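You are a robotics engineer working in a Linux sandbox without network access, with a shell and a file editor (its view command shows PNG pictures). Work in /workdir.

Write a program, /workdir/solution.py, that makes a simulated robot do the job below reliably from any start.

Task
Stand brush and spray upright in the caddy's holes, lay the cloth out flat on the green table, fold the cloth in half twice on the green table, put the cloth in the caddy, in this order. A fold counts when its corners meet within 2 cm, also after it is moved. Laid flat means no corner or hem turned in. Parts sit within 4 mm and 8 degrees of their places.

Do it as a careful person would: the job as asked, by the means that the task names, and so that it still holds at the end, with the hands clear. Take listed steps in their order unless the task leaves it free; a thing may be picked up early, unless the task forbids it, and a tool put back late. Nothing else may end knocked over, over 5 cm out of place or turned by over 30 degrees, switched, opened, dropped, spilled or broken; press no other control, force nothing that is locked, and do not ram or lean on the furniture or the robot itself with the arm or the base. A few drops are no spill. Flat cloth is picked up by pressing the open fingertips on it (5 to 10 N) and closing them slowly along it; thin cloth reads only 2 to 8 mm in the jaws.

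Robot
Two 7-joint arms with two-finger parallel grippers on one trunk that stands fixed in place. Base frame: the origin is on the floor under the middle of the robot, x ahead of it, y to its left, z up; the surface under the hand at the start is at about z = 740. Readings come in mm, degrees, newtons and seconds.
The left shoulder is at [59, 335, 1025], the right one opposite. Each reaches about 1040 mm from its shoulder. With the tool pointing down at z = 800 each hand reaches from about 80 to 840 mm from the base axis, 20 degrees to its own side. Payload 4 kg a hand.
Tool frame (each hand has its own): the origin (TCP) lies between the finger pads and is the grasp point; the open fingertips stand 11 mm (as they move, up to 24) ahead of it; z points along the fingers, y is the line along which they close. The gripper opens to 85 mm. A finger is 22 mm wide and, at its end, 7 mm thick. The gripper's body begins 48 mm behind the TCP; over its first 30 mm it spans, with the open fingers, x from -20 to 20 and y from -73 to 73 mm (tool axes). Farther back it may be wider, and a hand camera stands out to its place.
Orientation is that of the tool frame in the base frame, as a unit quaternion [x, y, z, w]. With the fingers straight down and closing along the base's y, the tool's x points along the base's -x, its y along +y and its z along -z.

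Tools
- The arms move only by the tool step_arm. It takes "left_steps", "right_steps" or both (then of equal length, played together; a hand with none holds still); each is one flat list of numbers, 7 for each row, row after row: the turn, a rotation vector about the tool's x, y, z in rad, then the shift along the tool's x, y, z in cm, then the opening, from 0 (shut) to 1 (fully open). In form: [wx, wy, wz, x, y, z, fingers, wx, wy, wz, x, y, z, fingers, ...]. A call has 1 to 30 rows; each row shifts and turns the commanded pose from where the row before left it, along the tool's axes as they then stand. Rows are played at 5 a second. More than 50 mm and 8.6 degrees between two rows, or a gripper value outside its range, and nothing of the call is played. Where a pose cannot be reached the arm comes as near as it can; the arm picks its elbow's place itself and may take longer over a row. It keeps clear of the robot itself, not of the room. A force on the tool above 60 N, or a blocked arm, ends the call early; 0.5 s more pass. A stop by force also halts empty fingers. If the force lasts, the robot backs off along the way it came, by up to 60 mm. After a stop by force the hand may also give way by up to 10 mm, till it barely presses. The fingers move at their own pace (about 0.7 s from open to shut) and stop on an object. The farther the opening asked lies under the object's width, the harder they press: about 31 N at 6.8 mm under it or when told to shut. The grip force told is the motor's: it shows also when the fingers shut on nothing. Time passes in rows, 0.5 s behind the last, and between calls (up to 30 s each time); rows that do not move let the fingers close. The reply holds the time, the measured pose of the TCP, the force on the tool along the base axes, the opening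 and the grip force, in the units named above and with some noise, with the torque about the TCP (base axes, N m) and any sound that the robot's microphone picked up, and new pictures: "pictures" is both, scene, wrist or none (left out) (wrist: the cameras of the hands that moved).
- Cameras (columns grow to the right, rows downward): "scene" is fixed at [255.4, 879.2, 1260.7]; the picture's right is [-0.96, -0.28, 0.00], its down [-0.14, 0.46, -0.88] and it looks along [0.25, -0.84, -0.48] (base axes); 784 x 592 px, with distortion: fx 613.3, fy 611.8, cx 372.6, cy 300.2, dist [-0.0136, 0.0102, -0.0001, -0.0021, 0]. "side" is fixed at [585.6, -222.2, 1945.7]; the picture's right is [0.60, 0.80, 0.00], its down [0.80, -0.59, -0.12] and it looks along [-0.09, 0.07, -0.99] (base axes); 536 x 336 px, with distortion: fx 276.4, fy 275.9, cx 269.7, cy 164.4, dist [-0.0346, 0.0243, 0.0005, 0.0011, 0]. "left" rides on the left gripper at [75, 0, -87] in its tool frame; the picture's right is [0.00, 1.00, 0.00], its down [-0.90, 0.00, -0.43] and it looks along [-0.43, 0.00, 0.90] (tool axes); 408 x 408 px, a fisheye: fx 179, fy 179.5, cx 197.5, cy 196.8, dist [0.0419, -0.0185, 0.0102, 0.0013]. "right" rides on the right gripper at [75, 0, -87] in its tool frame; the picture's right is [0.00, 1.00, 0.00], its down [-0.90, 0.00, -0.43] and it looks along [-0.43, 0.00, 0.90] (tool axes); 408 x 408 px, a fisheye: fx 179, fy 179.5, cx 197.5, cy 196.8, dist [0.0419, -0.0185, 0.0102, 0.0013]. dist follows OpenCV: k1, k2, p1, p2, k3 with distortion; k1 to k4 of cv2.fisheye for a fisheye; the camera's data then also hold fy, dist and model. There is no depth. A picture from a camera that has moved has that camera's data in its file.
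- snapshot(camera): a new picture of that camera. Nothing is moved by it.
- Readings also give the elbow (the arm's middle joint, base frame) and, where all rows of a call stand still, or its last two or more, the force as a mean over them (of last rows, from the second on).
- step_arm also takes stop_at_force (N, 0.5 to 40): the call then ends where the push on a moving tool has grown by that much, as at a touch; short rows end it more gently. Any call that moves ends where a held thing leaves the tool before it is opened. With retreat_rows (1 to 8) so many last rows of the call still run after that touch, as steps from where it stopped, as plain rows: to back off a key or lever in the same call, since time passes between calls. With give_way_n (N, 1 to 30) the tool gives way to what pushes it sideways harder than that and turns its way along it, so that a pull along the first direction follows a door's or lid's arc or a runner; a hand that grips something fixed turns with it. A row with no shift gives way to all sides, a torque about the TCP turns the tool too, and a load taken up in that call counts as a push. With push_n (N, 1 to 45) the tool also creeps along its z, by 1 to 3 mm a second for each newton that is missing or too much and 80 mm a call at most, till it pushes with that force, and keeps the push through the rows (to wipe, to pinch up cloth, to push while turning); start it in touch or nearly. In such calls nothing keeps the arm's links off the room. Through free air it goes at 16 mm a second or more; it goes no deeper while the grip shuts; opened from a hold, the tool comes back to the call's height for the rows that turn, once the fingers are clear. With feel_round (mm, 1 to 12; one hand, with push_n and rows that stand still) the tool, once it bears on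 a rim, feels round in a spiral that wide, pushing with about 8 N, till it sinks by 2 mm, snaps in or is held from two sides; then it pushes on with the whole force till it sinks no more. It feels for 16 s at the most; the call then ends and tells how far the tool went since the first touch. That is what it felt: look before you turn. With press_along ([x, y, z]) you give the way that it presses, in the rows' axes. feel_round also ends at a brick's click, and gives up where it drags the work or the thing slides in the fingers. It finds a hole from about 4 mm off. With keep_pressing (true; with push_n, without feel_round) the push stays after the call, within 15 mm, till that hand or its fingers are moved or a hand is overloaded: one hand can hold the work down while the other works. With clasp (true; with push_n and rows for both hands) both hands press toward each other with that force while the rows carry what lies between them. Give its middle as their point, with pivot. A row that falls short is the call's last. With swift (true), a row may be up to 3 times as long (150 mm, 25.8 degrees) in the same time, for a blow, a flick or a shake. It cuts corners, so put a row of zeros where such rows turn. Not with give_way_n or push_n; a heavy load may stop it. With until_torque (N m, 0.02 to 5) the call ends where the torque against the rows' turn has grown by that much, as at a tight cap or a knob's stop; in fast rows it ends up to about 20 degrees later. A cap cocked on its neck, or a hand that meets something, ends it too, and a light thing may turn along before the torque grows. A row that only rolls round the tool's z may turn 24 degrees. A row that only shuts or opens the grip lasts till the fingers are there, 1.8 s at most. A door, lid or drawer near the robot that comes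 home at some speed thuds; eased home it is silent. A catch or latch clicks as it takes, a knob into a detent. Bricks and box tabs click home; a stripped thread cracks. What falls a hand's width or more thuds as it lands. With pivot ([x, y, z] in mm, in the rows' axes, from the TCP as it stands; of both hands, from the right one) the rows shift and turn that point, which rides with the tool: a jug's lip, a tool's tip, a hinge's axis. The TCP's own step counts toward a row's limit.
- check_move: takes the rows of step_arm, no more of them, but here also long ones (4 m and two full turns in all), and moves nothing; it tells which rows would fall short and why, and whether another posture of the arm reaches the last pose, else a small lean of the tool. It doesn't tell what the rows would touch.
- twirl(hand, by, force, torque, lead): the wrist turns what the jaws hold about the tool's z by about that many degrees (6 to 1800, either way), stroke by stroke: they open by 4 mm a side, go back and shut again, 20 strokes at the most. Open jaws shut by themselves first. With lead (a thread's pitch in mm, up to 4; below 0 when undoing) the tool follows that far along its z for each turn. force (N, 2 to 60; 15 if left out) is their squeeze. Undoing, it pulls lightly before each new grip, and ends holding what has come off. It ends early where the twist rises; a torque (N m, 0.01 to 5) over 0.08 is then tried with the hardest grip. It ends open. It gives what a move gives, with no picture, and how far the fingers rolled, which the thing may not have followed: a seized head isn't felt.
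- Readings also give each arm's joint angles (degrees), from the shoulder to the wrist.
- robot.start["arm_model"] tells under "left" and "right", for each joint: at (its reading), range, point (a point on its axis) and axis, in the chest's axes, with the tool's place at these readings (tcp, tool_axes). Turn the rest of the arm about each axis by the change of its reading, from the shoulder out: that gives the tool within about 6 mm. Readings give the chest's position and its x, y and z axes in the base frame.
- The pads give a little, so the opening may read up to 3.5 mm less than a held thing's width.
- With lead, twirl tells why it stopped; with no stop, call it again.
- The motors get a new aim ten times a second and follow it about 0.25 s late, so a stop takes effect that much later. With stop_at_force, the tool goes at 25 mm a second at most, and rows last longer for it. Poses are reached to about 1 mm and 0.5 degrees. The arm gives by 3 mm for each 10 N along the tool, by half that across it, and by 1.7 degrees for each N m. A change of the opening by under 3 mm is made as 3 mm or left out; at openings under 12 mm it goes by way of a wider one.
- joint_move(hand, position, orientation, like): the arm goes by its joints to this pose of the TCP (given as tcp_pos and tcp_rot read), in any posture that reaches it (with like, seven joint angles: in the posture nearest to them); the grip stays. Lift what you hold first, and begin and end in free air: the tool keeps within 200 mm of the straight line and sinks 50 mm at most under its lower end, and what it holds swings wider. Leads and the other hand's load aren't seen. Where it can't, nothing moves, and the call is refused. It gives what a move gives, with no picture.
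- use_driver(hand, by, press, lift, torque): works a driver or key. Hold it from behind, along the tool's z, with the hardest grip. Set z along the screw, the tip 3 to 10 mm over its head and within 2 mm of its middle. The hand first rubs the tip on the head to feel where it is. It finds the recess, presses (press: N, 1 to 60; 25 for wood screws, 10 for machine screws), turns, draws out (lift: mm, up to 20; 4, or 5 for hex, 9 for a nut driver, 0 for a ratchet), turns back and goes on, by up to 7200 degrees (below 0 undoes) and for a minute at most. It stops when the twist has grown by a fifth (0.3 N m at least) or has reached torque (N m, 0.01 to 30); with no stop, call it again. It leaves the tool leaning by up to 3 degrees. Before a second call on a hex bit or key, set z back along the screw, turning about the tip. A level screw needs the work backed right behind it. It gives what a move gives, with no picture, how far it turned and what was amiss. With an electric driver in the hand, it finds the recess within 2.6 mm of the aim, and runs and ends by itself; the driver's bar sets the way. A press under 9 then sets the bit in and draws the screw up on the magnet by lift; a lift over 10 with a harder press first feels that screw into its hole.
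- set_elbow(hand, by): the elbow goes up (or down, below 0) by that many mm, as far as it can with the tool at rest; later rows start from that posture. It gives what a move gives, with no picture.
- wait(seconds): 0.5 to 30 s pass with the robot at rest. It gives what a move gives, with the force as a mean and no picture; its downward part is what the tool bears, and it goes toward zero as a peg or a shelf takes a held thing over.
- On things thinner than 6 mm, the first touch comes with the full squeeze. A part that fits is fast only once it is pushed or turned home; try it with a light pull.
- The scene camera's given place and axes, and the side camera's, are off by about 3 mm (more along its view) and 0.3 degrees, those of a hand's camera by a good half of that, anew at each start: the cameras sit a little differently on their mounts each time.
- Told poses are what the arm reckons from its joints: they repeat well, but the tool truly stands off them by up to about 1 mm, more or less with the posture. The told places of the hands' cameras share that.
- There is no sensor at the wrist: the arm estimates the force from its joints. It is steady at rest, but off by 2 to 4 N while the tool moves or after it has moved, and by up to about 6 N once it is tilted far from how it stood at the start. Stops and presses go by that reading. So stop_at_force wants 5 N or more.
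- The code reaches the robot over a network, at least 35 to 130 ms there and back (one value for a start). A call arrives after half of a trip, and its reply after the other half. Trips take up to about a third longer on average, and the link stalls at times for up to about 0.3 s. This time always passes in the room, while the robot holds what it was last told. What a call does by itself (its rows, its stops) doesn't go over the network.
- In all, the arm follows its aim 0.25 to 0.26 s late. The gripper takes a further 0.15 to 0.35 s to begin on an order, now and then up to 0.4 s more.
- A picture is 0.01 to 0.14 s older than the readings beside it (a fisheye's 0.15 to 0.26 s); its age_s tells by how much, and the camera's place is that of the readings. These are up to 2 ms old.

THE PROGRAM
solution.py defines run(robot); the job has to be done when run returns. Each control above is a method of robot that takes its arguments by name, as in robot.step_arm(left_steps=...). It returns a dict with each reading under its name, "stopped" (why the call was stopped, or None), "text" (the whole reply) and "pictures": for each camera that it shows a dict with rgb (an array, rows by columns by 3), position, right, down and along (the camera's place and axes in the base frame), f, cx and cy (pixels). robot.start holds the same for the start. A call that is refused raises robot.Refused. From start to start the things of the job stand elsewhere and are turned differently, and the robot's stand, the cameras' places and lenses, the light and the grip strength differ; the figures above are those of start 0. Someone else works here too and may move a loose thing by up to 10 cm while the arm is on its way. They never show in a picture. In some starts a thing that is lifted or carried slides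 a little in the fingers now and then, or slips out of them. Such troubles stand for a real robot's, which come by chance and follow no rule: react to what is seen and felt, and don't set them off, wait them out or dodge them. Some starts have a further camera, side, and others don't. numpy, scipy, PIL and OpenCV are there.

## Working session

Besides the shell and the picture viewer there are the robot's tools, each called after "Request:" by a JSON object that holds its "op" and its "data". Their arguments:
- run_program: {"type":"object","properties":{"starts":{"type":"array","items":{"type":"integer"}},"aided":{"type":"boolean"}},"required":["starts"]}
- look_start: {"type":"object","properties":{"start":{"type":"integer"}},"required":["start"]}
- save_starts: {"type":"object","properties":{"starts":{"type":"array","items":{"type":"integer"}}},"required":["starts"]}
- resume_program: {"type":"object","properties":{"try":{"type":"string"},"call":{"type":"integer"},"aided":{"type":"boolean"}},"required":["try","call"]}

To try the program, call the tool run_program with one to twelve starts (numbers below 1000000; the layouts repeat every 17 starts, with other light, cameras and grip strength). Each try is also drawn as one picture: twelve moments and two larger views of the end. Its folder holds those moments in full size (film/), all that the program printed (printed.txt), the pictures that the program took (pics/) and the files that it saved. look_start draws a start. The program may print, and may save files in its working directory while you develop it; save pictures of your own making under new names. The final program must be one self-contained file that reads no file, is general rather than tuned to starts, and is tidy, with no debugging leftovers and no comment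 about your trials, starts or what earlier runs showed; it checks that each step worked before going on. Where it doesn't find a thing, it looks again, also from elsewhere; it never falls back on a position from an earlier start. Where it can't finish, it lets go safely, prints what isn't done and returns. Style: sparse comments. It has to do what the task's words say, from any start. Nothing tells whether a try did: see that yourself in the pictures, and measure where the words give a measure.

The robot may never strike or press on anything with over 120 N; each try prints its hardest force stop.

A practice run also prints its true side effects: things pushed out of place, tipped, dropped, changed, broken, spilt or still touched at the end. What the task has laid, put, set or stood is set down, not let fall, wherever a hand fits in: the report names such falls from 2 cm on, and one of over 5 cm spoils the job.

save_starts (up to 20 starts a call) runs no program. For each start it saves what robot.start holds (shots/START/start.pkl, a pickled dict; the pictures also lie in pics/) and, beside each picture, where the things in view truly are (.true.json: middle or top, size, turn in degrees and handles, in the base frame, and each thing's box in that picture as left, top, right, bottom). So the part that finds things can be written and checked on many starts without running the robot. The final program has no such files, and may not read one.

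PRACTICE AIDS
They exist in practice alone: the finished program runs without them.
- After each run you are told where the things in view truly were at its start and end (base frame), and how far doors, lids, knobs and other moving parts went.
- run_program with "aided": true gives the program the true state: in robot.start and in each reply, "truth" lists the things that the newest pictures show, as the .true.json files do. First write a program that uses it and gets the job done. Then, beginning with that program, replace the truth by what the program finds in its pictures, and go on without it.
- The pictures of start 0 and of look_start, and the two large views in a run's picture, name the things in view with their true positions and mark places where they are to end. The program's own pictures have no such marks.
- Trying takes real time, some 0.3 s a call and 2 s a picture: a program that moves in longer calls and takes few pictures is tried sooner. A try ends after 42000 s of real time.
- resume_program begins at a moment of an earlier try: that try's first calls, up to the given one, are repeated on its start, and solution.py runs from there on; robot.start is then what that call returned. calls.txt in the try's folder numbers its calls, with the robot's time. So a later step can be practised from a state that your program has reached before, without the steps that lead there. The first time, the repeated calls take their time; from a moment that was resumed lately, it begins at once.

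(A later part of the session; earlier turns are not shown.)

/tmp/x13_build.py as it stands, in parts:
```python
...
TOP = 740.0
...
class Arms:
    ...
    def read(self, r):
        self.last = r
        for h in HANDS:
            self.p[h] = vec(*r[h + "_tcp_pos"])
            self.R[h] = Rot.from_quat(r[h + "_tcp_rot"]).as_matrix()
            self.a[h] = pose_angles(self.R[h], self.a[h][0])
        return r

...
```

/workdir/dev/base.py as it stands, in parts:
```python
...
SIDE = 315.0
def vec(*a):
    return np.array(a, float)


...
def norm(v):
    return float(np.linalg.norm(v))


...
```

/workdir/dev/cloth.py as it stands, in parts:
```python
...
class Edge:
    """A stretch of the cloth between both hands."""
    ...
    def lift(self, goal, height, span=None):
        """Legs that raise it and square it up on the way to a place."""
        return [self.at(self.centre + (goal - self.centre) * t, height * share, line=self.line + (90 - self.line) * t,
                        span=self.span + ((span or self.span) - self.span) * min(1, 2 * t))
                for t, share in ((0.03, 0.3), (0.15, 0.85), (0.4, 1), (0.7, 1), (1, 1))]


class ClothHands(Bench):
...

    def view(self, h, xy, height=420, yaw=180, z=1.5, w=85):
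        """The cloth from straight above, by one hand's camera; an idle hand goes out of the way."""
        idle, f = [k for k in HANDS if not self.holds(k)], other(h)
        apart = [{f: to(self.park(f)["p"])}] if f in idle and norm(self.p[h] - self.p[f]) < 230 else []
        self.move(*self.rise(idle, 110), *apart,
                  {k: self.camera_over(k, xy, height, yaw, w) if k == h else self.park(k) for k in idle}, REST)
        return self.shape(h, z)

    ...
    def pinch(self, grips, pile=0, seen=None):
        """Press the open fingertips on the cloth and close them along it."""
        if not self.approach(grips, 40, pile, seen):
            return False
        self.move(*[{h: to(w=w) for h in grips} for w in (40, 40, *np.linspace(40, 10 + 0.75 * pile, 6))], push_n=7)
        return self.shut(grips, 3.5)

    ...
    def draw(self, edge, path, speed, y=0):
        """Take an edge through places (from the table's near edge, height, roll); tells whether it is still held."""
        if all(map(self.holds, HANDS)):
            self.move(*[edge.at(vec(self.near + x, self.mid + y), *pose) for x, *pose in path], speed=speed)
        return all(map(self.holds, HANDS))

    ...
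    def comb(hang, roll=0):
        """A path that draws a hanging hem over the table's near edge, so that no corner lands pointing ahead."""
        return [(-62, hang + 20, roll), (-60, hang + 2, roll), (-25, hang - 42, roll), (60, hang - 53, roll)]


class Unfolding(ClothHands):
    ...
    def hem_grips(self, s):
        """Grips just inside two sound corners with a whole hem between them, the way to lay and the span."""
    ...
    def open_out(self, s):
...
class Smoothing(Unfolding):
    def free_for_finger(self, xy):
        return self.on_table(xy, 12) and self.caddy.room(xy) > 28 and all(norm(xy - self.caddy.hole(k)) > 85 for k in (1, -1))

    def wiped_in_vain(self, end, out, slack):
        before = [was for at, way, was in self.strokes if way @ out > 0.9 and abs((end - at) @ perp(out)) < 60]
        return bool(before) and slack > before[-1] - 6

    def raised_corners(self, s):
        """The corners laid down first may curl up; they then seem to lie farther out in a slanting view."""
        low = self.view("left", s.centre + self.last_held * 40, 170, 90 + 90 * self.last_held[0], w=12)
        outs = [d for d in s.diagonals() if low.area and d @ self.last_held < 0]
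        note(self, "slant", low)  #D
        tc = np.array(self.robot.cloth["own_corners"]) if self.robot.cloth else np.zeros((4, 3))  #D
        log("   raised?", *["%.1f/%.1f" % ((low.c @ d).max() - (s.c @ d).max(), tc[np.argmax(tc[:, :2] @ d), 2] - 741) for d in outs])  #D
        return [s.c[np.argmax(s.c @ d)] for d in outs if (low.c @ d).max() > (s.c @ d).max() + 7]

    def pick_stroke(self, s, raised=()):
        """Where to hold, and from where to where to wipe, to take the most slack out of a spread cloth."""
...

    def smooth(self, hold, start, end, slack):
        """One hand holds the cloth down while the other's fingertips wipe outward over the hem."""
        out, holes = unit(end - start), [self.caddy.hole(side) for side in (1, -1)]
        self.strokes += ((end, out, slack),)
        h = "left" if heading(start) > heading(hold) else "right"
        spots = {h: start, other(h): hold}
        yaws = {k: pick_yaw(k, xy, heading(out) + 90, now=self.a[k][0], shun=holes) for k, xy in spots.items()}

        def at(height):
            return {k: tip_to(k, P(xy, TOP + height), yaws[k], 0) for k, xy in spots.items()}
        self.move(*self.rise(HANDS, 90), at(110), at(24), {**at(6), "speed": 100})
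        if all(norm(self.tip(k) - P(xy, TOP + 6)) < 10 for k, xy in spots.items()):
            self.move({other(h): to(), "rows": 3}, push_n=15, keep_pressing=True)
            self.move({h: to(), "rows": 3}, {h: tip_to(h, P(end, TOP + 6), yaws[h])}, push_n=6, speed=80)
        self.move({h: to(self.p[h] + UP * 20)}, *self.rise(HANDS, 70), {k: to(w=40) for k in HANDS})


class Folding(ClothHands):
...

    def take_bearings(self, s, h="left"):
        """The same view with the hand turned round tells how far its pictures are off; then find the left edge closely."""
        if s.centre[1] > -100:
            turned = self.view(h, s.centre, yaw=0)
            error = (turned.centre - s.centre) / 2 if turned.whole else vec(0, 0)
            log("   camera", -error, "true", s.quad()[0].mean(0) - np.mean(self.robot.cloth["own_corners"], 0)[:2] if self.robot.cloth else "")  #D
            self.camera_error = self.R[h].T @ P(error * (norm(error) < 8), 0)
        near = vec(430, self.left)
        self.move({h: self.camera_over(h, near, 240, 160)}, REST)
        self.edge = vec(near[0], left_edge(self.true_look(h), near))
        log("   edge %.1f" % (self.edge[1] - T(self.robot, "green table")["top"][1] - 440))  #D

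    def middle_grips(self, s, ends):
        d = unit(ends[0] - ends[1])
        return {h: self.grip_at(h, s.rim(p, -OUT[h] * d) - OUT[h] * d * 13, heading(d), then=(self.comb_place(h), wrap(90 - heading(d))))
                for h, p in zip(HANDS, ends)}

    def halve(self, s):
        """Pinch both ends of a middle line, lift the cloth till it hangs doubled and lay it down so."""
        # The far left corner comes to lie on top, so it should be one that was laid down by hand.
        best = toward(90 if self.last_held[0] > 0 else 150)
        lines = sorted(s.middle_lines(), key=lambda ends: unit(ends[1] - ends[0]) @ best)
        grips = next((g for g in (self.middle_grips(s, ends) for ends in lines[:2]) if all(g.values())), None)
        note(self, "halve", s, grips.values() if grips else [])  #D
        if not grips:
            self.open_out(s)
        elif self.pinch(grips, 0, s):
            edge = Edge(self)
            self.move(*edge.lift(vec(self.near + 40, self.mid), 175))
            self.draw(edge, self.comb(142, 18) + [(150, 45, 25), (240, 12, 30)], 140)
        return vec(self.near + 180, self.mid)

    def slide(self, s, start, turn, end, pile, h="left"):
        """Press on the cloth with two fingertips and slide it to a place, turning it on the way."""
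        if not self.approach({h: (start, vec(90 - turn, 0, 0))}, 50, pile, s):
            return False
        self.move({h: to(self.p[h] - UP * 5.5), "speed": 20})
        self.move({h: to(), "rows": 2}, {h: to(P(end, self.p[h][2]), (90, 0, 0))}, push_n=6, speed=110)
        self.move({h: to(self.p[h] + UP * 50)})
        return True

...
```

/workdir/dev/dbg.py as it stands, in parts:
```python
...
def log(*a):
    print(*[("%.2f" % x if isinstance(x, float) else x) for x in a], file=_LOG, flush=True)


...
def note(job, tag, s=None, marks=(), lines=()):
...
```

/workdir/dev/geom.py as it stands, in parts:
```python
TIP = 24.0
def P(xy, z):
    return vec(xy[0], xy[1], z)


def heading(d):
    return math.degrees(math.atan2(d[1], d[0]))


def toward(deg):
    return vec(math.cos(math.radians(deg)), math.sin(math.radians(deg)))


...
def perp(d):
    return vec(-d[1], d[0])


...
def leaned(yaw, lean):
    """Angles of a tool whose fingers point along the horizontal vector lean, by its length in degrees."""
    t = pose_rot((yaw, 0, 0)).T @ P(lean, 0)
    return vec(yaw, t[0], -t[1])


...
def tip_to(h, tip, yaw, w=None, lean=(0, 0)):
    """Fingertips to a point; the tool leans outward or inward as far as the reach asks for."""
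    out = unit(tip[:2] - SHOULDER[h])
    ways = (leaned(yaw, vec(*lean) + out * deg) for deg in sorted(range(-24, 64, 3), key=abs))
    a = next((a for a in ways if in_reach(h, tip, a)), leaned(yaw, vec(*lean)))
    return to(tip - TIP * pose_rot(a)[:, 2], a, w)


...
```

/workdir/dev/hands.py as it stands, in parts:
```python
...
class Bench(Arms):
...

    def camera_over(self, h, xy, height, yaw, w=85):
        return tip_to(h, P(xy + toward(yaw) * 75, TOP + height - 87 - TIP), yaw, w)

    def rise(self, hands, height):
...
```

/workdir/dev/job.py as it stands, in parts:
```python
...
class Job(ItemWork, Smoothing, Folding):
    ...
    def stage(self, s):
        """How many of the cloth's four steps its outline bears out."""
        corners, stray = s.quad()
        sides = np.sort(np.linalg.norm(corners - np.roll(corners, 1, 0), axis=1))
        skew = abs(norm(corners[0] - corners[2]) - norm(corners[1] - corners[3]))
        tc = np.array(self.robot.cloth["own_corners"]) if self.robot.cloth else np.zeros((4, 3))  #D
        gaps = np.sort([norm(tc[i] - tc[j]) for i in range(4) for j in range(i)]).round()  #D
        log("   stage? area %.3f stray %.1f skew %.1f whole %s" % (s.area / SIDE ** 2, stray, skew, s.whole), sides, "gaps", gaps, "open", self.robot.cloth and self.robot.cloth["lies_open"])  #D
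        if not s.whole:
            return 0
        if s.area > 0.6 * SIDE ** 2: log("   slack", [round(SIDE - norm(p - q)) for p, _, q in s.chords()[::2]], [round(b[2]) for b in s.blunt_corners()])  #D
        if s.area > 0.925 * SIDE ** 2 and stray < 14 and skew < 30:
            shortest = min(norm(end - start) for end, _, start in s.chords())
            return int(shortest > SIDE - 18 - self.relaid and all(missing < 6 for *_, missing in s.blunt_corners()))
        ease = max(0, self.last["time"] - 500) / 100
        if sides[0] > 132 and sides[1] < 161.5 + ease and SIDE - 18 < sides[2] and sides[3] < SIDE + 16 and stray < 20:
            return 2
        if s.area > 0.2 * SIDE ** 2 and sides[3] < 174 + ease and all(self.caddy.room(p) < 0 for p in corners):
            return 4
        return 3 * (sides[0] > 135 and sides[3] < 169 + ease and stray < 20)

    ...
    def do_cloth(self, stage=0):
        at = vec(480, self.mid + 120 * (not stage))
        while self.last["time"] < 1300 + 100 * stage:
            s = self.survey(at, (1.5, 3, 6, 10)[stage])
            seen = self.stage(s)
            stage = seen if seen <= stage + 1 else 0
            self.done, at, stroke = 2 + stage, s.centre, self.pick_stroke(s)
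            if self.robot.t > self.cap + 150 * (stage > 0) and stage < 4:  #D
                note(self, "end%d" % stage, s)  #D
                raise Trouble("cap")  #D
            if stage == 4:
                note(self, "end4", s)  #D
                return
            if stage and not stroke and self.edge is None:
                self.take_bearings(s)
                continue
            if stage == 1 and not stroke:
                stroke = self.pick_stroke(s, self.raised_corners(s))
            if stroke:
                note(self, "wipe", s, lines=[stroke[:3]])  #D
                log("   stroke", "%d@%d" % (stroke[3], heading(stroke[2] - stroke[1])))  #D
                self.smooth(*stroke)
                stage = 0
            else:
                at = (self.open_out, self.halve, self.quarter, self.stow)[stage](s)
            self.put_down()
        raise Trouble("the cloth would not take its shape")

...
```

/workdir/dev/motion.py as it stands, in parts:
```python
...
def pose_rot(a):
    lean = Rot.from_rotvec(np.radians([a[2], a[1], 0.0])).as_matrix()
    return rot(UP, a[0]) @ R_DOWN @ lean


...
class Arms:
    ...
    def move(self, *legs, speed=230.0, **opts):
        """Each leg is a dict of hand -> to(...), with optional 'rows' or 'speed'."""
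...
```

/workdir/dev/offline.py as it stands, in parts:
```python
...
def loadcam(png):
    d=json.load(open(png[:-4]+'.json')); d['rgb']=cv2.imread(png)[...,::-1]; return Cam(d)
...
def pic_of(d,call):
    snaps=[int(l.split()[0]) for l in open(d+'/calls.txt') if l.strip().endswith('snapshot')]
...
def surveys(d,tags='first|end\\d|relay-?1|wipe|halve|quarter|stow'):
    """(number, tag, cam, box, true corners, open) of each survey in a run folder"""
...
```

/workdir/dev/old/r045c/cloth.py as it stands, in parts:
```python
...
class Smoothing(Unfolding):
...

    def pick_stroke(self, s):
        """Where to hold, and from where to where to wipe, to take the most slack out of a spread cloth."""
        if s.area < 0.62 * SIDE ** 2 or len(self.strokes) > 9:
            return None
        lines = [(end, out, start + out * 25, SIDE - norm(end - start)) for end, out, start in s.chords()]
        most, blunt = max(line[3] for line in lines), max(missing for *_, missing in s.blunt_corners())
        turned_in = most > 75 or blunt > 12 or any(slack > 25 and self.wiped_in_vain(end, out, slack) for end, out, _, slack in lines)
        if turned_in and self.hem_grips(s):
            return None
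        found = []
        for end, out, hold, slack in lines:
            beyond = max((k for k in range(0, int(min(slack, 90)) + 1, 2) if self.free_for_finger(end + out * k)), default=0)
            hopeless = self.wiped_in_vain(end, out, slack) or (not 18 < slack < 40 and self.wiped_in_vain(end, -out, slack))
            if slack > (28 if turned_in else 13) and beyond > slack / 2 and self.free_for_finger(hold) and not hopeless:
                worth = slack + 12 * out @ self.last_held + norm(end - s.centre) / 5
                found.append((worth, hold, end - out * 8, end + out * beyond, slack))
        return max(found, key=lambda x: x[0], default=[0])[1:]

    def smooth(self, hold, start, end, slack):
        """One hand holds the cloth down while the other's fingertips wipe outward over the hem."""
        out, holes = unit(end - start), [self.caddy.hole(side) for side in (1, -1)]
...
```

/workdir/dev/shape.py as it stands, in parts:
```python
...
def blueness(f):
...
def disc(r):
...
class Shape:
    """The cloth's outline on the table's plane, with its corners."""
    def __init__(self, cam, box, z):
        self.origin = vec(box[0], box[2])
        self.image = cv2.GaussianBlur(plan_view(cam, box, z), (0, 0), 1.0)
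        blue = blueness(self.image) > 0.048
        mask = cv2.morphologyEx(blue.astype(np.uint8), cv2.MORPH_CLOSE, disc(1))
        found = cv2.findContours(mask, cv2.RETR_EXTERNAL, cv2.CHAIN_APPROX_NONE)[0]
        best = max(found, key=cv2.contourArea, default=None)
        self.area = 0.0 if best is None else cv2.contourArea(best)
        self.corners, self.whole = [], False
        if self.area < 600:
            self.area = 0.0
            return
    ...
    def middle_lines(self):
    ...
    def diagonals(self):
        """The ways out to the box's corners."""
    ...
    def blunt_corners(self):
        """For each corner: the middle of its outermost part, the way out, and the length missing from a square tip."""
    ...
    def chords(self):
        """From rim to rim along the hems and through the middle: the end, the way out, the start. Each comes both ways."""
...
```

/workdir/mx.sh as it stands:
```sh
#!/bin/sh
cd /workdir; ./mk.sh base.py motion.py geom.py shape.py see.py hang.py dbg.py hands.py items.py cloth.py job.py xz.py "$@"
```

```bash
cd /workdir; grep -E "^==|slack|stroke" runs/037_start77/log.txt | sed -n 12,40p | cut -c1-200; echo; grep -E "^==|slack|stroke" runs/031_start75/log.txt | sed -n 14,34p | cut -c1-200; grep -E "^==|slack|stroke" runs/031_start73/log.txt | sed -n 10,30p | cut -c1-200
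```

```text
   stroke 51@-1
   slack [12, -1, 8, 4, 6, 10] [8, -3, -2, 0]
== 11 wipe call=102 t=204.6 real=1590 true [[551, -160, 741], [263, -134, 754], [254, 163, 741], [562, 151, 743]] top 757.0 open 0.95
   stroke 16@43
   slack [0, 3, 5, 0, 2, 3] [8, -1, -1, 1]
== 12 wipe call=109 t=215.6 real=1637 true [[566, -151, 741], [264, -134, 754], [261, 167, 741], [573, 163, 742]] top 754.0 open 0.97
   stroke 16@-46
   slack [2, 8, 4, 2, 9, 4] [9, -2, -2, 1]
== 13 wipe call=116 t=228.3 real=1692 true [[573, -158, 741], [273, -132, 754], [261, 166, 741], [574, 156, 743]] top 754.0 open 0.95
   stroke 21@-136
   slack [0, 6, 4, 3, 7, 1] [5, 0, -1, 1]
== 14 wipe call=123 t=238.9 real=1739 true [[563, -159, 741], [262, -141, 751], [261, 157, 741], [573, 156, 742]] top 751.0 open 0.98
   stroke 18@133
   slack [0, 10, 6, 4, 9, 0] [4, 0, -1, -1]
   slack [1, 8, 7, 4, 8, 1] [5, 0, -2, 0]
== 15 halve call=135 t=263.5 real=1810 true [[564, -159, 741], [262, -132, 751], [255, 167, 741], [566, 157, 742]] top 751.0 open 0.96
== 16 quarter call=149 t=293.1 real=1994 true [[280, -161, 742], [291, -142, 754], [279, 161, 742], [283, 157, 741]] top 758.0 open 0.5
== 17 quarter call=160 t=315.4 real=2165 true [[276, -160, 742], [286, -140, 754], [279, 156, 742], [283, 153, 741]] top 754.0 open 0.5
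== 18 quarter call=165 t=320.0 real=2178 true [[276, -160, 742], [286, -140, 754], [279, 156, 742], [283, 153, 741]] top 754.0 open 0.5
== 19 packet call=179 t=353.5 real=2522 true [[283, -56, 741], [303, -60, 741], [285, -72, 742], [287, -69, 741]] top 771.0 open 0.26
== 20 first call=183 t=360.1 real=2538 true [[283, -56, 741], [303, -60, 741], [285, -72, 742], [287, -69, 741]] top 771.0 open 0.26
== 21 hang call=196 t=384.8 real=2795 true [[530, 6, 1250], [468, -1, 1006], [514, 8, 1282], [521, 11, 1271]] top 1282.0 open 0.1
== 22 hang call=203 t=401.8 real=2972 true [[508, 50, 958], [506, 46, 1264], [571, 43, 1022], [506, -36, 857]] top 1274.0 open 0.13
== 23 tent call=210 t=419.0 real=3177 true [[546, -5, 746], [329, 205, 741], [521, 23, 744], [344, -208, 773]] top 784.0 open 0.48
   slack [22, 31, 27, 47, 31, 27] [7, -4, -6, 1]
== 24 wipe call=223 t=444.0 real=3433 true [[537, 143, 748], [244, 138, 741], [256, -84, 741], [532, -155, 741]] top 767.0 open 0.81
   stroke 47@89
   slack [22, 25, 10, 54, 30, 23] [3, -4, -5, 3]
== 25 relay1 call=230 t=455.0 real=3492 true [[546, 146, 748], [236, 130, 741], [254, -86, 742], [533, -154, 741]] top 767.0 open 0.83

   slack [4, 6, 5, 11, 8, 6] [6, 1, 0, -1]
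   slack [6, 7, 5, 11, 9, 5] [6, 0, 1, -1]
== 10 relay1 call=106 t=204.2 real=1451 true [[331, 132, 744], [644, 148, 741], [662, -165, 741], [363, -164, 754]] top 754.0 open 0.97
   slack [28, 57, 53, 2, 2, -1] [1, 7, 0, 5]
== 11 wipe call=117 t=234.7 real=1667 true [[570, 151, 750], [607, -142, 741], [316, -178, 741], [314, 124, 754]] top 764.0 open 0.84
   stroke 53@3
   slack [22, 19, 4, 6, 3, 4] [0, 5, 2, 7]
== 12 wipe call=124 t=247.1 real=1721 true [[617, 157, 742], [621, -145, 741], [320, -173, 741], [316, 125, 754]] top 764.0 open 0.94
   stroke 22@5
   slack [6, 5, 8, 5, 8, 2] [1, 0, 3, 7]
== 13 wipe call=131 t=259.3 real=1773 true [[617, 160, 741], [635, -155, 743], [326, -176, 741], [321, 123, 754]] top 754.0 open 0.97
   stroke 17@138
   slack [6, 13, 14, 10, 13, 2] [0, 0, 3, 2]
== 14 wipe call=138 t=271.7 real=1827 true [[605, 168, 742], [635, -147, 743], [324, -164, 741], [311, 135, 752]] top 752.0 open 0.94
   stroke 14@4
   slack [5, 8, 9, 8, 10, 3] [0, 0, 0, 2]
== 15 halve call=145 t=284.0 real=1879 true [[617, 170, 743], [640, -146, 743], [330, -162, 741], [315, 140, 752]] top 752.0 open 0.96
== 16 quarter call=157 t=312.1 real=2054 true [[333, 160, 741], [333, -157, 741], [333, -159, 742], [339, 148, 753]] top 753.0 open 0.51
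== 17 quarter call=167 t=336.8 real=2311 true [[328, 154, 741], [332, -155, 741], [332, -158, 742], [334, 142, 753]] top 753.0 open 0.5
== 18 pat call=182 t=374.8 real=2619 true [[284, -53, 747], [287, -52, 743], [295, -58, 743], [300, -51, 757]] top 762.0 open 0.26
   peek stroked 188 [[222.0, -6.0, 747.0], [225.0, -6.0, 743.0], [229.0, -15.0, 743.0], [238.0, -10.0, 757.0]] top 761.00 tip [384.1 -28.3 749.8]
== 07 relay-1 call=74 t=140.2 real=1146 true [[561, -113, 741], [517, 88, 741], [240, 169, 746], [259, -137, 741]] top 765.0 open 0.85
   slack [54, 49, 60, 1, 8, 56] [1, 1, 12, 2]
== 08 wipe call=85 t=165.1 real=1307 true [[595, -143, 741], [535, 108, 741], [332, 157, 742], [329, -156, 741]] top 766.0 open 0.8
   stroke 60@172
   slack [30, 26, 0, 1, 8, 58] [1, 1, 15, 0]
== 09 wipe call=92 t=177.6 real=1373 true [[588, -139, 741], [535, 116, 741], [271, 165, 744], [297, -144, 741]] top 763.0 open 0.89
   stroke 58@-89
   slack [17, 23, 9, 2, 8, 56] [4, -1, 19, 0]
== 10 wipe call=99 t=188.8 real=1425 true [[597, -142, 741], [535, 114, 741], [277, 162, 744], [292, -146, 741]] top 760.0 open 0.91
   stroke 47@46
   slack [19, 34, 22, 7, 30, 88] [2, 2, 40, 0]
== 11 relay1 call=106 t=199.4 real=1480 true [[591, -141, 741], [537, 83, 741], [297, 168, 744], [286, -144, 741]] top 768.0 open 0.84
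   slack [16, 16, 25, 12, 9, 0] [-1, 4, 1, 8]
== 12 wipe call=118 t=234.4 real=1724 true [[563, 156, 741], [274, 147, 753], [254, -148, 750], [552, -159, 741]] top 757.0 open 0.94
   stroke 25@-1
   slack [13, 11, 8, 12, 7, -1] [-1, 3, 1, 5]
== 13 wipe call=125 t=247.0 real=1785 true [[583, 158, 741], [277, 155, 753], [258, -141, 747], [561, -158, 741]] top 754.0 open 0.96
   stroke 13@-2
   slack [5, 8, 8, 9, 7, 3] [0, 1, 1, 5]
   slack [5, 9, 10, 11, 9, 5] [0, 2, 0, 5]
== 14 halve call=137 t=271.7 real=1876 true [[585, 158, 741], [281, 155, 753], [260, -143, 742], [572, -159, 741]] top 753.0 open 0.98
```

```bash
cd /workdir; cat dev/xz.py; cat dev/x14.py | head -50; python3 - <<'EOF'
exec(open('/workdir/dev/offline.py').read())
# brightness of gripper versus cloth in pixels classed as blue
for d,c in (('049_start105',128),('049_start110',255),('049_start116',155),('049_start109',112),('049_start111',138)):
    cam=loadcam(pic_of('/workdir/runs/'+d,c)); f=cv2.GaussianBlur(cam.rgb,(0,0),0.6); bl=blueness(f)>0.048
    g=f[300:400,130:280][bl[300:400,130:280]]
    print(d,len(g),np.percentile(g[:,2],[50,95,100]) if len(g) else '')
lo=[]
for d in sorted(glob.glob('/workdir/runs/049_start*')):
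    for num,tag,p,box,tc,op in surveys(d,'first|end4'):
        s=Shape(loadcam(p),box,TOP+1.5); rim=(s.mask>cv2.erode(s.mask,disc(4)))
        lo.append(np.percentile(s.image[rim][:,2],[0,1,5]))
print(np.array(lo).T)
EOF
```

```text
class Z(Job):
    tiles = ()

    def setup(self, edges, caddy):
        self.near, self.far, self.right, self.left = edges
        self.caddy = Caddy(*caddy, 0)
        self.mid = max(0, self.caddy.centre[1] + 107.5 + 215)

    def tc(self):
        return np.array(self.robot.cloth["own_corners"], float)

    def peep(self, tag, h, point, zoom=3):
        cam = self.look(h)
        u, v = cam.project(point)
        im = cv2.resize(cv2.getRectSubPix(cam.rgb, (int(420 / zoom), int(336 / zoom)), (float(u), float(v))), (420, 336), interpolation=cv2.INTER_CUBIC)
        cv2.putText(im, tag, (2, 12), 0, 0.45, (255, 0, 0), 1)
        self.tiles += (np.clip(im, 0, 255).astype(np.uint8),)
        t = list(self.tiles) + [np.zeros_like(self.tiles[0])] * (-len(self.tiles) % 3)
        cv2.imwrite("tiles.png", np.vstack([np.hstack(t[k:k + 3]) for k in range(0, len(t), 3)])[..., ::-1])


def peek(job, tag, cam="scene"):
    job.peep(tag, cam, job.tip("left") + (0, 0, -20 * (cam == "scene")), {"scene": 2, "left": 1.4, "right": 1.4}[cam])
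    c = job.tc()
    log("   peek", tag, "gap %.0f" % max(norm(a - b) for a in c for b in c), c.astype(int).tolist(), "top", job.robot.cloth["top_z"], "tip", job.tip("left"))


def flatten(j, h, tip, inward, pile, w=22, rows=3, push=8, depth=22):
    yaw = pick_yaw(h, tip, heading(inward) + 90, now=j.a[h][0])

    def at(d, height):
        return {h: jaws(tip + inward * d, height, vec(yaw, 0, 0), w)}
    j.move(*j.rise([h], 90), at(depth + 35, 70), at(depth + 35, pile + 12), {**at(depth, pile + 3), "speed": 60})
    j.move({h: to(), "rows": rows}, push_n=push)
    pk(j, "pressed")
    j.move({h: to(j.p[h] + UP * 50)}, REST)
    pk(j, "lifted")


def pk(j, tag):
    j.peep(tag, "scene", np.mean(j.tc(), 0), 5)
    c = j.tc()
    log("   peek", tag, "gap %.0f" % max(norm(a - b) for a in c for b in c), (c - (*c[0, :2], 740)).astype(int).tolist(), "top", j.robot.cloth["top_z"])


def run(robot):
    robot = Spy(robot)
    j = Z(robot)
    j.setup((184, 880, -486, 398), (347.2, -332.2))
    j.edge = vec(430, 398.2)
    j.camera_error = pose_rot((0, 0, 0)).T @ vec(0.2, -1.8, 0)
    s = j.survey(vec(430, 190), 6)
    j.stage(s)
    pk(j, "before")
    fold, corner = s.side(180)
    inward = unit(s.centre - corner)
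    flatten(j, "left", corner, inward, 6)
    flatten(j, "left", corner, inward, 6, rows=20, push=15)
    s = j.survey(vec(430, 190), 6)
    j.stage(s)
    j.stow(s)
    j.put_down()
    s = j.survey(j.caddy.centre, 10)
    j.stage(s)
    pk(j, "tray")
    corner = s.side(90)[1]
    flatten(j, "right", corner, unit(s.centre - corner), 10)
    s = j.survey(j.caddy.centre, 10)
    j.stage(s)
    note(j, "end", s)
049_start105 7268 [19.5 28.8 31.8]
049_start110 2204 [15.8 23.6 32.2]
049_start116 5121 [18.3 28.8 32.6]
049_start109 9536 [21.8 29.7 32.2]
049_start111 7811 [30.  40.9 45.4]
[[ 65.  142.9  58.5 136.5  84.1 119.   74.7 126.  103.5 126.9  89.2 120.5  74.7 111.   76.9  60.4 125.   93.8  69.7 107.2 107.2 126.7  75.1 146.   95.3 145.8 106.6 127.5 113.6  83.9 135. ]
 [ 76.6 147.4  61.8 139.7  91.8 124.9  84.5 130.7 112.5 131.4 105.6 127.1  90.6 116.4  79.1  69.2 128.8 101.4  91.4 112.3 113.3 135.3  78.2 149.8 103.  147.6 110.8 132.9 118.2  97.5 139.7]
 [106.9 154.  105.4 145.5 105.  138.6  93.3 137.6 124.2 137.8 123.6 134.   94.1 134.8  88.4 124.1 133.7 108.3 101.3 122.1 122.9 145.2  88.2 153.2 118.1 149.8 121.9 141.2 129.9 111.2 145.1]]
```

```bash
cd /workdir/dev; python3 - <<'EOF'
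def sub(f, a, b):
    s = open(f).read()
    assert s.count(a) == 1, (f, a, s.count(a))
    open(f, 'w').write(s.replace(a, b))
sub('shape.py', 'blue = blueness(self.image) > 0.048', 'blue = (blueness(self.image) > 0.048) & (self.image[..., 2] > 52)')
sub('hands.py', '''    def camera_over(self, h, xy, height, yaw, w=85):
        return tip_to(h, P(xy + toward(yaw) * 75, TOP + height - 87 - TIP), yaw, w)
''', '''    def camera_over(self, h, xy, height, yaw, lean=0):
        lens = pose_rot((yaw, lean, 0)) @ vec(75, 0, -87 - TIP)
        return tip_to(h, P(xy, TOP + height) - lens, yaw, 85, toward(yaw) * lean)
''')
f = 'cloth.py'
sub(f, 'yaw=180, z=1.5, w=85):', 'yaw=180, z=1.5, lean=0):')
sub(f, 'self.camera_over(k, xy, height, yaw, w) if', 'self.camera_over(k, xy, height, yaw, lean) if')
sub(f, '"""The cloth from straight above, by one', '"""The cloth from above, by one')
s = open(f).read()
a, b = s.index('    def raised_corners('), s.index('    def smooth(')
s = s[:a] + '''    def pick_stroke(self, s):
        """Where to hold, and from where to where to wipe, to take the most slack out of a spread cloth."""
        if s.area < 0.62 * SIDE ** 2 or len(self.strokes) > 9:
            return None
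        lines = [(end, out, start + out * 25, 8, SIDE - norm(end - start)) for end, out, start in s.chords()]
        lines += [(end, out, end - out * 240, 26, 2.2 * missing) for end, out, missing in s.blunt_corners() if 6 <= missing < 11]
        most, blunt = max(slack for *_, slack in lines), max(missing for *_, missing in s.blunt_corners())
        turned_in = most > 75 or blunt > 12 or any(slack > 25 and self.wiped_in_vain(end, out, slack) for end, out, *_, slack in lines)
        if turned_in and self.hem_grips(s):
            return None
        found = []
        for end, out, hold, inset, slack in lines:
            beyond = max((k for k in range(0, int(min(slack, 90)) + 1, 2) if self.free_for_finger(end + out * k)), default=0)
            hopeless = self.wiped_in_vain(end, out, slack) or (not 18 < slack < 40 and self.wiped_in_vain(end, -out, slack))
            if slack > (28 if turned_in else 13) and beyond > slack / 2 and self.free_for_finger(hold) and not hopeless:
                worth = slack + 12 * out @ self.last_held + norm(end - s.centre) / 5
                found.append((worth, hold, end - out * inset, end + out * beyond, slack))
        return max(found, key=lambda x: x[0], default=[0])[1:]

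''' + s[b:]
a, b = s.index('    def halve('), s.index('    def slide(')
s = s[:a] + '''    def curls(self, s):
        """The ways out to the two corners that trailed, and their heights: raised, they seem farther out in a slanting view."""
        low = self.view("left", s.centre, 170, 90 + 90 * self.last_held[0], lean=30)
        outs = [out for out in s.diagonals() if low.area and out @ self.last_held < 0]
        note(self, "slant", low)  #D
        tc = np.array(self.robot.cloth["own_corners"]) if self.robot.cloth else np.zeros((4, 3))  #D
        log("   raised?", *["%d:%.1f/%.1f" % (heading(d), (low.c @ d).max() - (s.c @ d).max(), tc[np.argmax(tc[:, :2] @ d), 2] - 741) for d in outs])  #D
        return [(out, max(2, (low.c @ out).max() - (s.c @ out).max())) for out in outs]

    def halve(self, s):
        """Pinch both ends of a middle line, lift the cloth till it hangs doubled and lay it down so."""
        curls = self.curls(s)

        def risk(ends):
            """The far right corner comes to lie undermost, where a curl matters least; the far left one on top."""
            left = ends[0] - ends[1]
            return norm([height * (0.8 if out @ perp(left) > 0 else 1.0 if out @ left > 0 else 0.3) for out, height in curls])
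        lines = [ends for ends in s.middle_lines() if ends[0][1] > ends[1][1] - SIDE / 2 and risk(ends) < 8 + self.ease()]
        grips = next((g for g in (self.middle_grips(s, ends) for ends in sorted(lines, key=risk)) if all(g.values())), None)
        note(self, "halve", s, grips.values() if grips else [])  #D
        if not grips:
            return self.open_out(s)
        log("   line %d" % heading(grips["left"][0] - grips["right"][0]))  #D
        if self.pinch(grips, 0, s):
            edge = Edge(self)
            self.move(*edge.lift(vec(self.near + 40, self.mid), 175))
            self.draw(edge, self.comb(142, 18) + [(150, 45, 25), (240, 12, 30)], 140)
        return vec(self.near + 180, self.mid)

''' + s[b:]
s = s.replace('''    def take_bearings(self, s, h="left"):''', '''    def ease(self):
        """The longer the work has taken, the more millimetres are let pass."""
        return max(0, self.last["time"] - 700) / 120

    def take_bearings(self, s, h="left"):''')
open(f, 'w').write(s)
sub('job.py', '''        ease = max(0, self.last["time"] - 500) / 100
''', '''        ease = self.ease()
''')
sub('job.py', '''            if stage == 1 and not stroke:
                stroke = self.pick_stroke(s, self.raised_corners(s))
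''', '')
sub('job.py', '< 1300 + 100 * stage', '< 1600 + 100 * stage')
sub('job.py', '''            if stage and not stroke and self.edge is None:
                self.take_bearings(s)
                continue
''', '')
sub('job.py', '''                stage = 0
            else:
''', '''                stage = 0
            elif stage and self.edge is None:
                self.take_bearings(s)
            else:
''')
EOF
cd /workdir; ./mk.sh base.py motion.py geom.py shape.py see.py hang.py dbg.py hands.py items.py cloth.py job.py
python3 - <<'EOF'
exec(open('/workdir/dev/offline.py').read())
for yaw in (0,180):
    print(pose_rot((yaw,30,0))[:,2], leaned(yaw,toward(yaw)*30), pose_rot((yaw,30,0))@vec(75,0,-111), pose_rot((yaw,0,0))@vec(75,0,-111))
EOF
for a in "0 a 1" "1 n 1" "5 r 0" "11 a 0" "15 n 1"; do echo "--- $a"; timeout 250 python3 dev/mock7.py $a 2>&1 | tail -12 | sed 's/JOINT MOVE [a-z]* \[[^]]*\]/JM/g'; grep -E "raised|line" /tmp/mk_start0/log.txt; done; grep -m1 "^table" runs/049_start110/log.txt; grep -n "relay1 call=74" -B3 runs/049_start110/log.txt | cut -c1-200; grep -n " 7[0-5] \|^7[0-5]" runs/049_start110/calls.txt | cut -c1-80
```

```text
ok
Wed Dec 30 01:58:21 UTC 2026
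[-0.5  0.  -0.9] [  0. -30.  -0.] [ -9.5   0.  133.6] [-75.   0. 111.]
[ 0.5 -0.  -0.9] [180. -30.  -0.] [  9.5  -0.  133.6] [ 75.  -0. 111.]
--- 0 a 1
table [535.0, -40.0, 740.0] t 237.2
first hang tentB wipe JM relay-1 wipe slant halve quarter overhang stow overhang JM end4 
   raised? -42:0.7/-741.0 47:1.6/-741.0
   line -177
--- 1 n 1
table [585.0, 10.0, 740.0] t 229.6
first hang tentB wipe relay1 wipe slant halve       #69 t=137.4  MOCK row 11 arms gap 21 MOCK row 15 arms gap 19
quarter overhang JM stow overhang end4 
   raised? -43:1.0/-741.0 46:0.2/-741.0
   line -177
--- 5 r 0
table [535.0, -140.0, 740.0] t 235.2
first hang tentA wipe relay-1 JM wipe       #56 t=102.8  MOCK row 9 arms gap 20 MOCK row 13 arms gap 6
      #57 t=104.0  MOCK row 0 arms gap 6 MOCK row 2 arms gap 6
      #58 t=105.8  MOCK row 0 arms gap 6 MOCK row 5 arms gap 17
      #59 t=107.0  MOCK row 0 arms gap 19
JM slant halve quarter overhang JM stow overhang end4 
   raised? -43:0.7/-741.0 46:1.6/-741.0
   line -177
--- 11 a 0
table [635.0, -90.0, 740.0] t 224.2
first hang tentA wipe relay-1 wipe slant halve       #68 t=133.8  MOCK row 11 arms gap 21 MOCK row 14 arms gap 19
quarter overhang JM stow overhang end4 
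   raised? -42:0.5/-741.0 47:-0.5/-741.0
   line -177
--- 15 n 1
table [535.0, 10.0, 740.0] t 238.8
first hang tentB wipe relay1 wipe JM slant halve       #71 t=139.2  MOCK row 15 arms gap 24 MOCK row 17 arms gap 21
      #72 t=143.2  MOCK row 0 arms gap 22
quarter overhang stow overhang JM end4 
   raised? -43:1.0/-741.0 46:0.2/-741.0
   line -177
table (184, 884, -486, 406) caddy [ 345.8 -333. ] 0.00 {1: np.float64(11.0), -1: np.float64(16.5)} true [535.0, -40.0, 740.0] [370.0, -330.0, 757.0]
84-  #72 t=139.6  | l [330.5, -0.3, 1073.1] F[0.7, -0.5, -0.4] w84.8 g0.1 j[44, 16, -9, 82, 2, 81, -53] | r [399.7, -329.1, 1041.0] F[1.0, 0.4, -0.5] w40.0 g0.1 j[17, 5, 19, 103, -2, 73, -58]
85-   stage? area 0.969 stray 6.7 skew 15.6 whole True [308.7 309.3 312.3 313.4] gaps [295. 299. 312. 313. 417. 445.] open 0.97
86-   slack [8, 6, 3, 6, 6, 1] [8, 1, -1, 0]
87:== 07 relay1 call=74 t=139.6 real=1113 true [[244, 152, 742], [557, 166, 741], [574, -146, 741], [279, -145, 749]] top 750.0 open 0.97
70:70 134.2 s step_arm
71:71 136.0 s step_arm
72:72 139.6 s step_arm
73:73 139.7 s snapshot
74:74 140.0 s snapshot
75:75 144.0 s step_arm
```

```bash
cd /workdir; wc -l dev/*.py | tail -60; cat mk.sh mx.sh; ls
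```

```text
   101 dev/base.py
   493 dev/cloth.py
   315 dev/cloth_v1.py
    96 dev/dbg.py
    34 dev/e1.py
    25 dev/e2.py
    16 dev/e3.py
    35 dev/e4.py
    82 dev/exbase.py
    21 dev/exp_col.py
    72 dev/geom.py
    85 dev/hands.py
    39 dev/hang.py
   197 dev/items.py
    92 dev/job.py
    22 dev/job0.py
    98 dev/mock.py
    36 dev/mock6.py
    56 dev/mock7.py
   100 dev/motion.py
    25 dev/offline.py
   228 dev/see.py
   174 dev/shape.py
    31 dev/t1.py
    36 dev/t2.py
   110 dev/t3.py
    56 dev/t4.py
    40 dev/t5.py
   101 dev/t6.py
    24 dev/t7.py
    25 dev/x1.py
    25 dev/x10.py
    28 dev/x11.py
    47 dev/x12.py
    21 dev/x13.py
    45 dev/x14.py
    51 dev/x2.py
    53 dev/x3.py
    40 dev/x4.py
    50 dev/x5.py
    11 dev/x6.py
    34 dev/x7.py
    47 dev/x8.py
    37 dev/x9.py
    95 dev/xb.py
    88 dev/xc.py
    27 dev/xz.py
  3564 total
#!/bin/sh
cd /workdir/dev; cat "$@" > ../solution.py; python3 -m py_compile ../solution.py && echo ok; date
#!/bin/sh
cd /workdir; ./mk.sh base.py motion.py geom.py shape.py see.py hang.py dbg.py hands.py items.py cloth.py job.py xz.py "$@"
__pycache__
b2.py
b3.py
b4.py
b5.py
b6.py
b7.py
b8.py
b9.py
brief.py
crop.py
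dev
mk.sh
mont.py
mx.sh
pics
runs
shots
show_truth.py
solution.py
start0
sx.sh
zoom.py
```

```bash
cd /workdir/dev; cat base.py motion.py
```

```text
import math
import numpy as np
import cv2
from scipy import ndimage
from scipy.spatial.transform import Rotation as Rot

HANDS = ("left", "right")
UP = np.array([0.0, 0.0, 1.0])
R_DOWN = np.diag([-1.0, 1.0, -1.0])
TOP = 740.0
SIDE = 315.0


def vec(*a):
    return np.array(a, float)


def unit(v):
    v = np.asarray(v, float)
    return v / (np.linalg.norm(v) + 1e-12)


def norm(v):
    return float(np.linalg.norm(v))


def rot(axis, deg):
    return Rot.from_rotvec(unit(axis) * math.radians(deg)).as_matrix()


def tints(f):
    """Lightness, and by what shares of it green exceeds red and blue."""
    s = f.sum(-1) + 30
    return s, (f[..., 1] - f[..., 0]) / s, (f[..., 1] - f[..., 2]) / s


def balanced(rgb):
    """The picture with the camera's cast taken out, so that the table always has the same green."""
    f = np.array(rgb, np.float32)
    smooth = cv2.GaussianBlur(f, (0, 0), 1.0)
    s, r, b = tints(smooth)
    table = smooth[(r + b > 0.075) & (r + b < 0.19) & (np.abs(r - b) < 0.15) & (s > 150)]
    if len(table) < 500:
        return f
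    gain = vec(132, 160, 133) / np.median(table, 0)
    return np.minimum(f * gain, 255 * gain.min()).astype(np.float32)


class Cam:
    def __init__(self, pic):
        self.rgb = balanced(pic["rgb"])
        self.p = np.array(pic["position"], float)
        u, _, vt = np.linalg.svd(np.array([pic["right"], pic["down"], pic["along"]], float))
        self.R = u @ vt
        self.f = np.array([pic["f"], pic.get("fy", pic["f"])], float)
        self.c = np.array([pic["cx"], pic["cy"]], float)
        self.fish = pic.get("model") == "fisheye"
        self.k = np.zeros(5)
        k = np.ravel(pic.get("dist", []))
        self.k[:len(k)] = k
        self.h, self.w = self.rgb.shape[:2]

    def _bend(self, t):
        k, s = self.k, t * t
        return t * (1 + s * (k[0] + s * (k[1] + s * (k[2] + s * k[3]))))

    def _warp(self, xy):
        k = self.k
        x, y = xy[..., 0], xy[..., 1]
        s = np.minimum(x * x + y * y, 3.0)
        g = 1 + s * (k[0] + s * (k[1] + s * k[4]))
        return np.stack([x * g + 2 * k[2] * x * y + k[3] * (s + 2 * x * x),
                         y * g + k[2] * (s + 2 * y * y) + 2 * k[3] * x * y], -1)

    def project(self, P):
        q = (np.asarray(P, float) - self.p) @ self.R.T
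        if self.fish:
            r = np.hypot(q[..., 0], q[..., 1]) + 1e-9
            xy = q[..., :2] * (self._bend(np.minimum(np.arctan2(r, q[..., 2]), 1.6)) / r)[..., None]
        else:
            xy = self._warp(q[..., :2] / np.maximum(q[..., 2:], 1e-3))
        return xy * self.f + self.c

    def rays(self, uv):
        xy = (np.asarray(uv, float) - self.c) / self.f
        if self.fish:
            r = np.hypot(xy[..., 0], xy[..., 1]) + 1e-9
            grid = np.linspace(0, 1.7, 600)
            t = np.interp(r, self._bend(grid), grid)
            q = np.concatenate([xy * (np.sin(t) / r)[..., None], np.cos(t)[..., None]], -1)
        else:
            g = xy.copy()
            for _ in range(6):
                g += xy - self._warp(g)
            q = np.concatenate([g, np.ones_like(g[..., :1])], -1)
            q /= np.linalg.norm(q, axis=-1, keepdims=True)
        return q @ self.R

    def on_plane(self, uv, z):
        d = self.rays(uv)
        return self.p + d * ((z - self.p[2]) / np.minimum(d[..., 2], -1e-3))[..., None]


SHOULDER = {"left": vec(59, 335), "right": vec(59, -335)}
OUT = {"left": 1, "right": -1}
INWARD = {"left": 270, "right": 90}
REST = {"rows": 2}


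def pose_rot(a):
    lean = Rot.from_rotvec(np.radians([a[2], a[1], 0.0])).as_matrix()
    return rot(UP, a[0]) @ R_DOWN @ lean


def pose_angles(R, near):
    z = R.T @ -UP
    s = math.hypot(z[0], z[1])
    t = math.degrees(math.atan2(s, z[2])) / max(s, 1e-9)
    pitch, roll = -z[0] * t, z[1] * t
    flat = R @ pose_rot((0, pitch, roll)).T
    yaw = math.degrees(math.atan2(flat[1, 0], flat[0, 0]))
    return vec(near + (yaw - near + 180) % 360 - 180, pitch, roll)


def to(p=None, a=None, w=None):
    return {"p": p, "a": a, "w": w}


class Arms:
    def __init__(self, robot):
        self.robot = robot
        self.p, self.R, self.a, self.w = {}, {}, {h: vec(0, 0, 0) for h in HANDS}, {}
        self.read(robot.start)
        for h in HANDS:
            self.w[h] = min(85.0, self.width(h))
            az = self.azimuth(h, self.p[h])
            j7 = self.last[h + "_joint angles"][6] * (1 if h == "left" else -1)
            self.a[h] = pose_angles(self.R[h], az + 180 - j7)

    @staticmethod
    def azimuth(h, p):
        d = p[:2] - SHOULDER[h]
        return math.degrees(math.atan2(d[1], d[0]))

    def read(self, r):
        self.last = r
        for h in HANDS:
            self.p[h] = vec(*r[h + "_tcp_pos"])
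            self.R[h] = Rot.from_quat(r[h + "_tcp_rot"]).as_matrix()
            self.a[h] = pose_angles(self.R[h], self.a[h][0])
        return r

    def width(self, h):
        return self.last[h + "_width"]

    def force(self, h):
        return vec(*self.last[h + "_force"])

    def look(self, name):
        return Cam(self.robot.snapshot(camera=name)["pictures"][name])

    def move(self, *legs, speed=230.0, **opts):
        """Each leg is a dict of hand -> to(...), with optional 'rows' or 'speed'."""
        hands = [h for h in HANDS if any(h in leg for leg in legs)]
        at = {h: (self.p[h], self.a[h], self.w[h]) for h in hands}
        path = {h: [] for h in hands}
        for leg in legs:
            goal, n = {}, leg.get("rows", 1)
            for h in hands:
                t = leg.get(h, to())
                p = at[h][0] if t["p"] is None else np.array(t["p"], float)
                a = at[h][1] if t["a"] is None else np.pad(np.ravel(t["a"]).astype(float), (0, 3))[:3]
                goal[h] = (p, a, at[h][2] if t["w"] is None else t["w"])
                n = max(n, math.ceil(norm(p - at[h][0]) / min(47.0, leg.get("speed", speed) / 5)),
                        math.ceil((norm(a[1:] - at[h][1][1:]) ** 2 * 1.2 + (a[0] - at[h][1][0]) ** 2) ** 0.5 / 7.6))
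            for h in hands:
                for i in range(1, n + 1):
                    path[h].append(tuple(u + (v - u) * i / n for u, v in zip(at[h], goal[h])))
            at = goal
        total = len(path[hands[0]])
        size = math.ceil(total / math.ceil(total / 30))
        prev = {h: (self.p[h], self.R[h]) for h in hands}
        for k in range(0, total, size):
            steps = {}
            for h in hands:
                p0, R0 = prev[h]
                rows = []
                for p, a, w in path[h][k:k + size]:
                    R = pose_rot(a)
                    turn, shift = Rot.from_matrix(R0.T @ R).as_rotvec(), R0.T @ (p - p0) / 10
                    rows += [*turn, *shift, min(1.0, max(0.0, w / 85))]
                    p0, R0 = p, R
                prev[h] = (p0, R0)
                steps[h + "_steps"] = [round(float(x), 5) for x in rows]
            r = self.robot.step_arm(**steps, **opts)
            for h in hands:
                _, self.a[h], self.w[h] = path[h][min(total, k + size) - 1]
            self.read(r)
            if r["stopped"]:
                break
        return r
```

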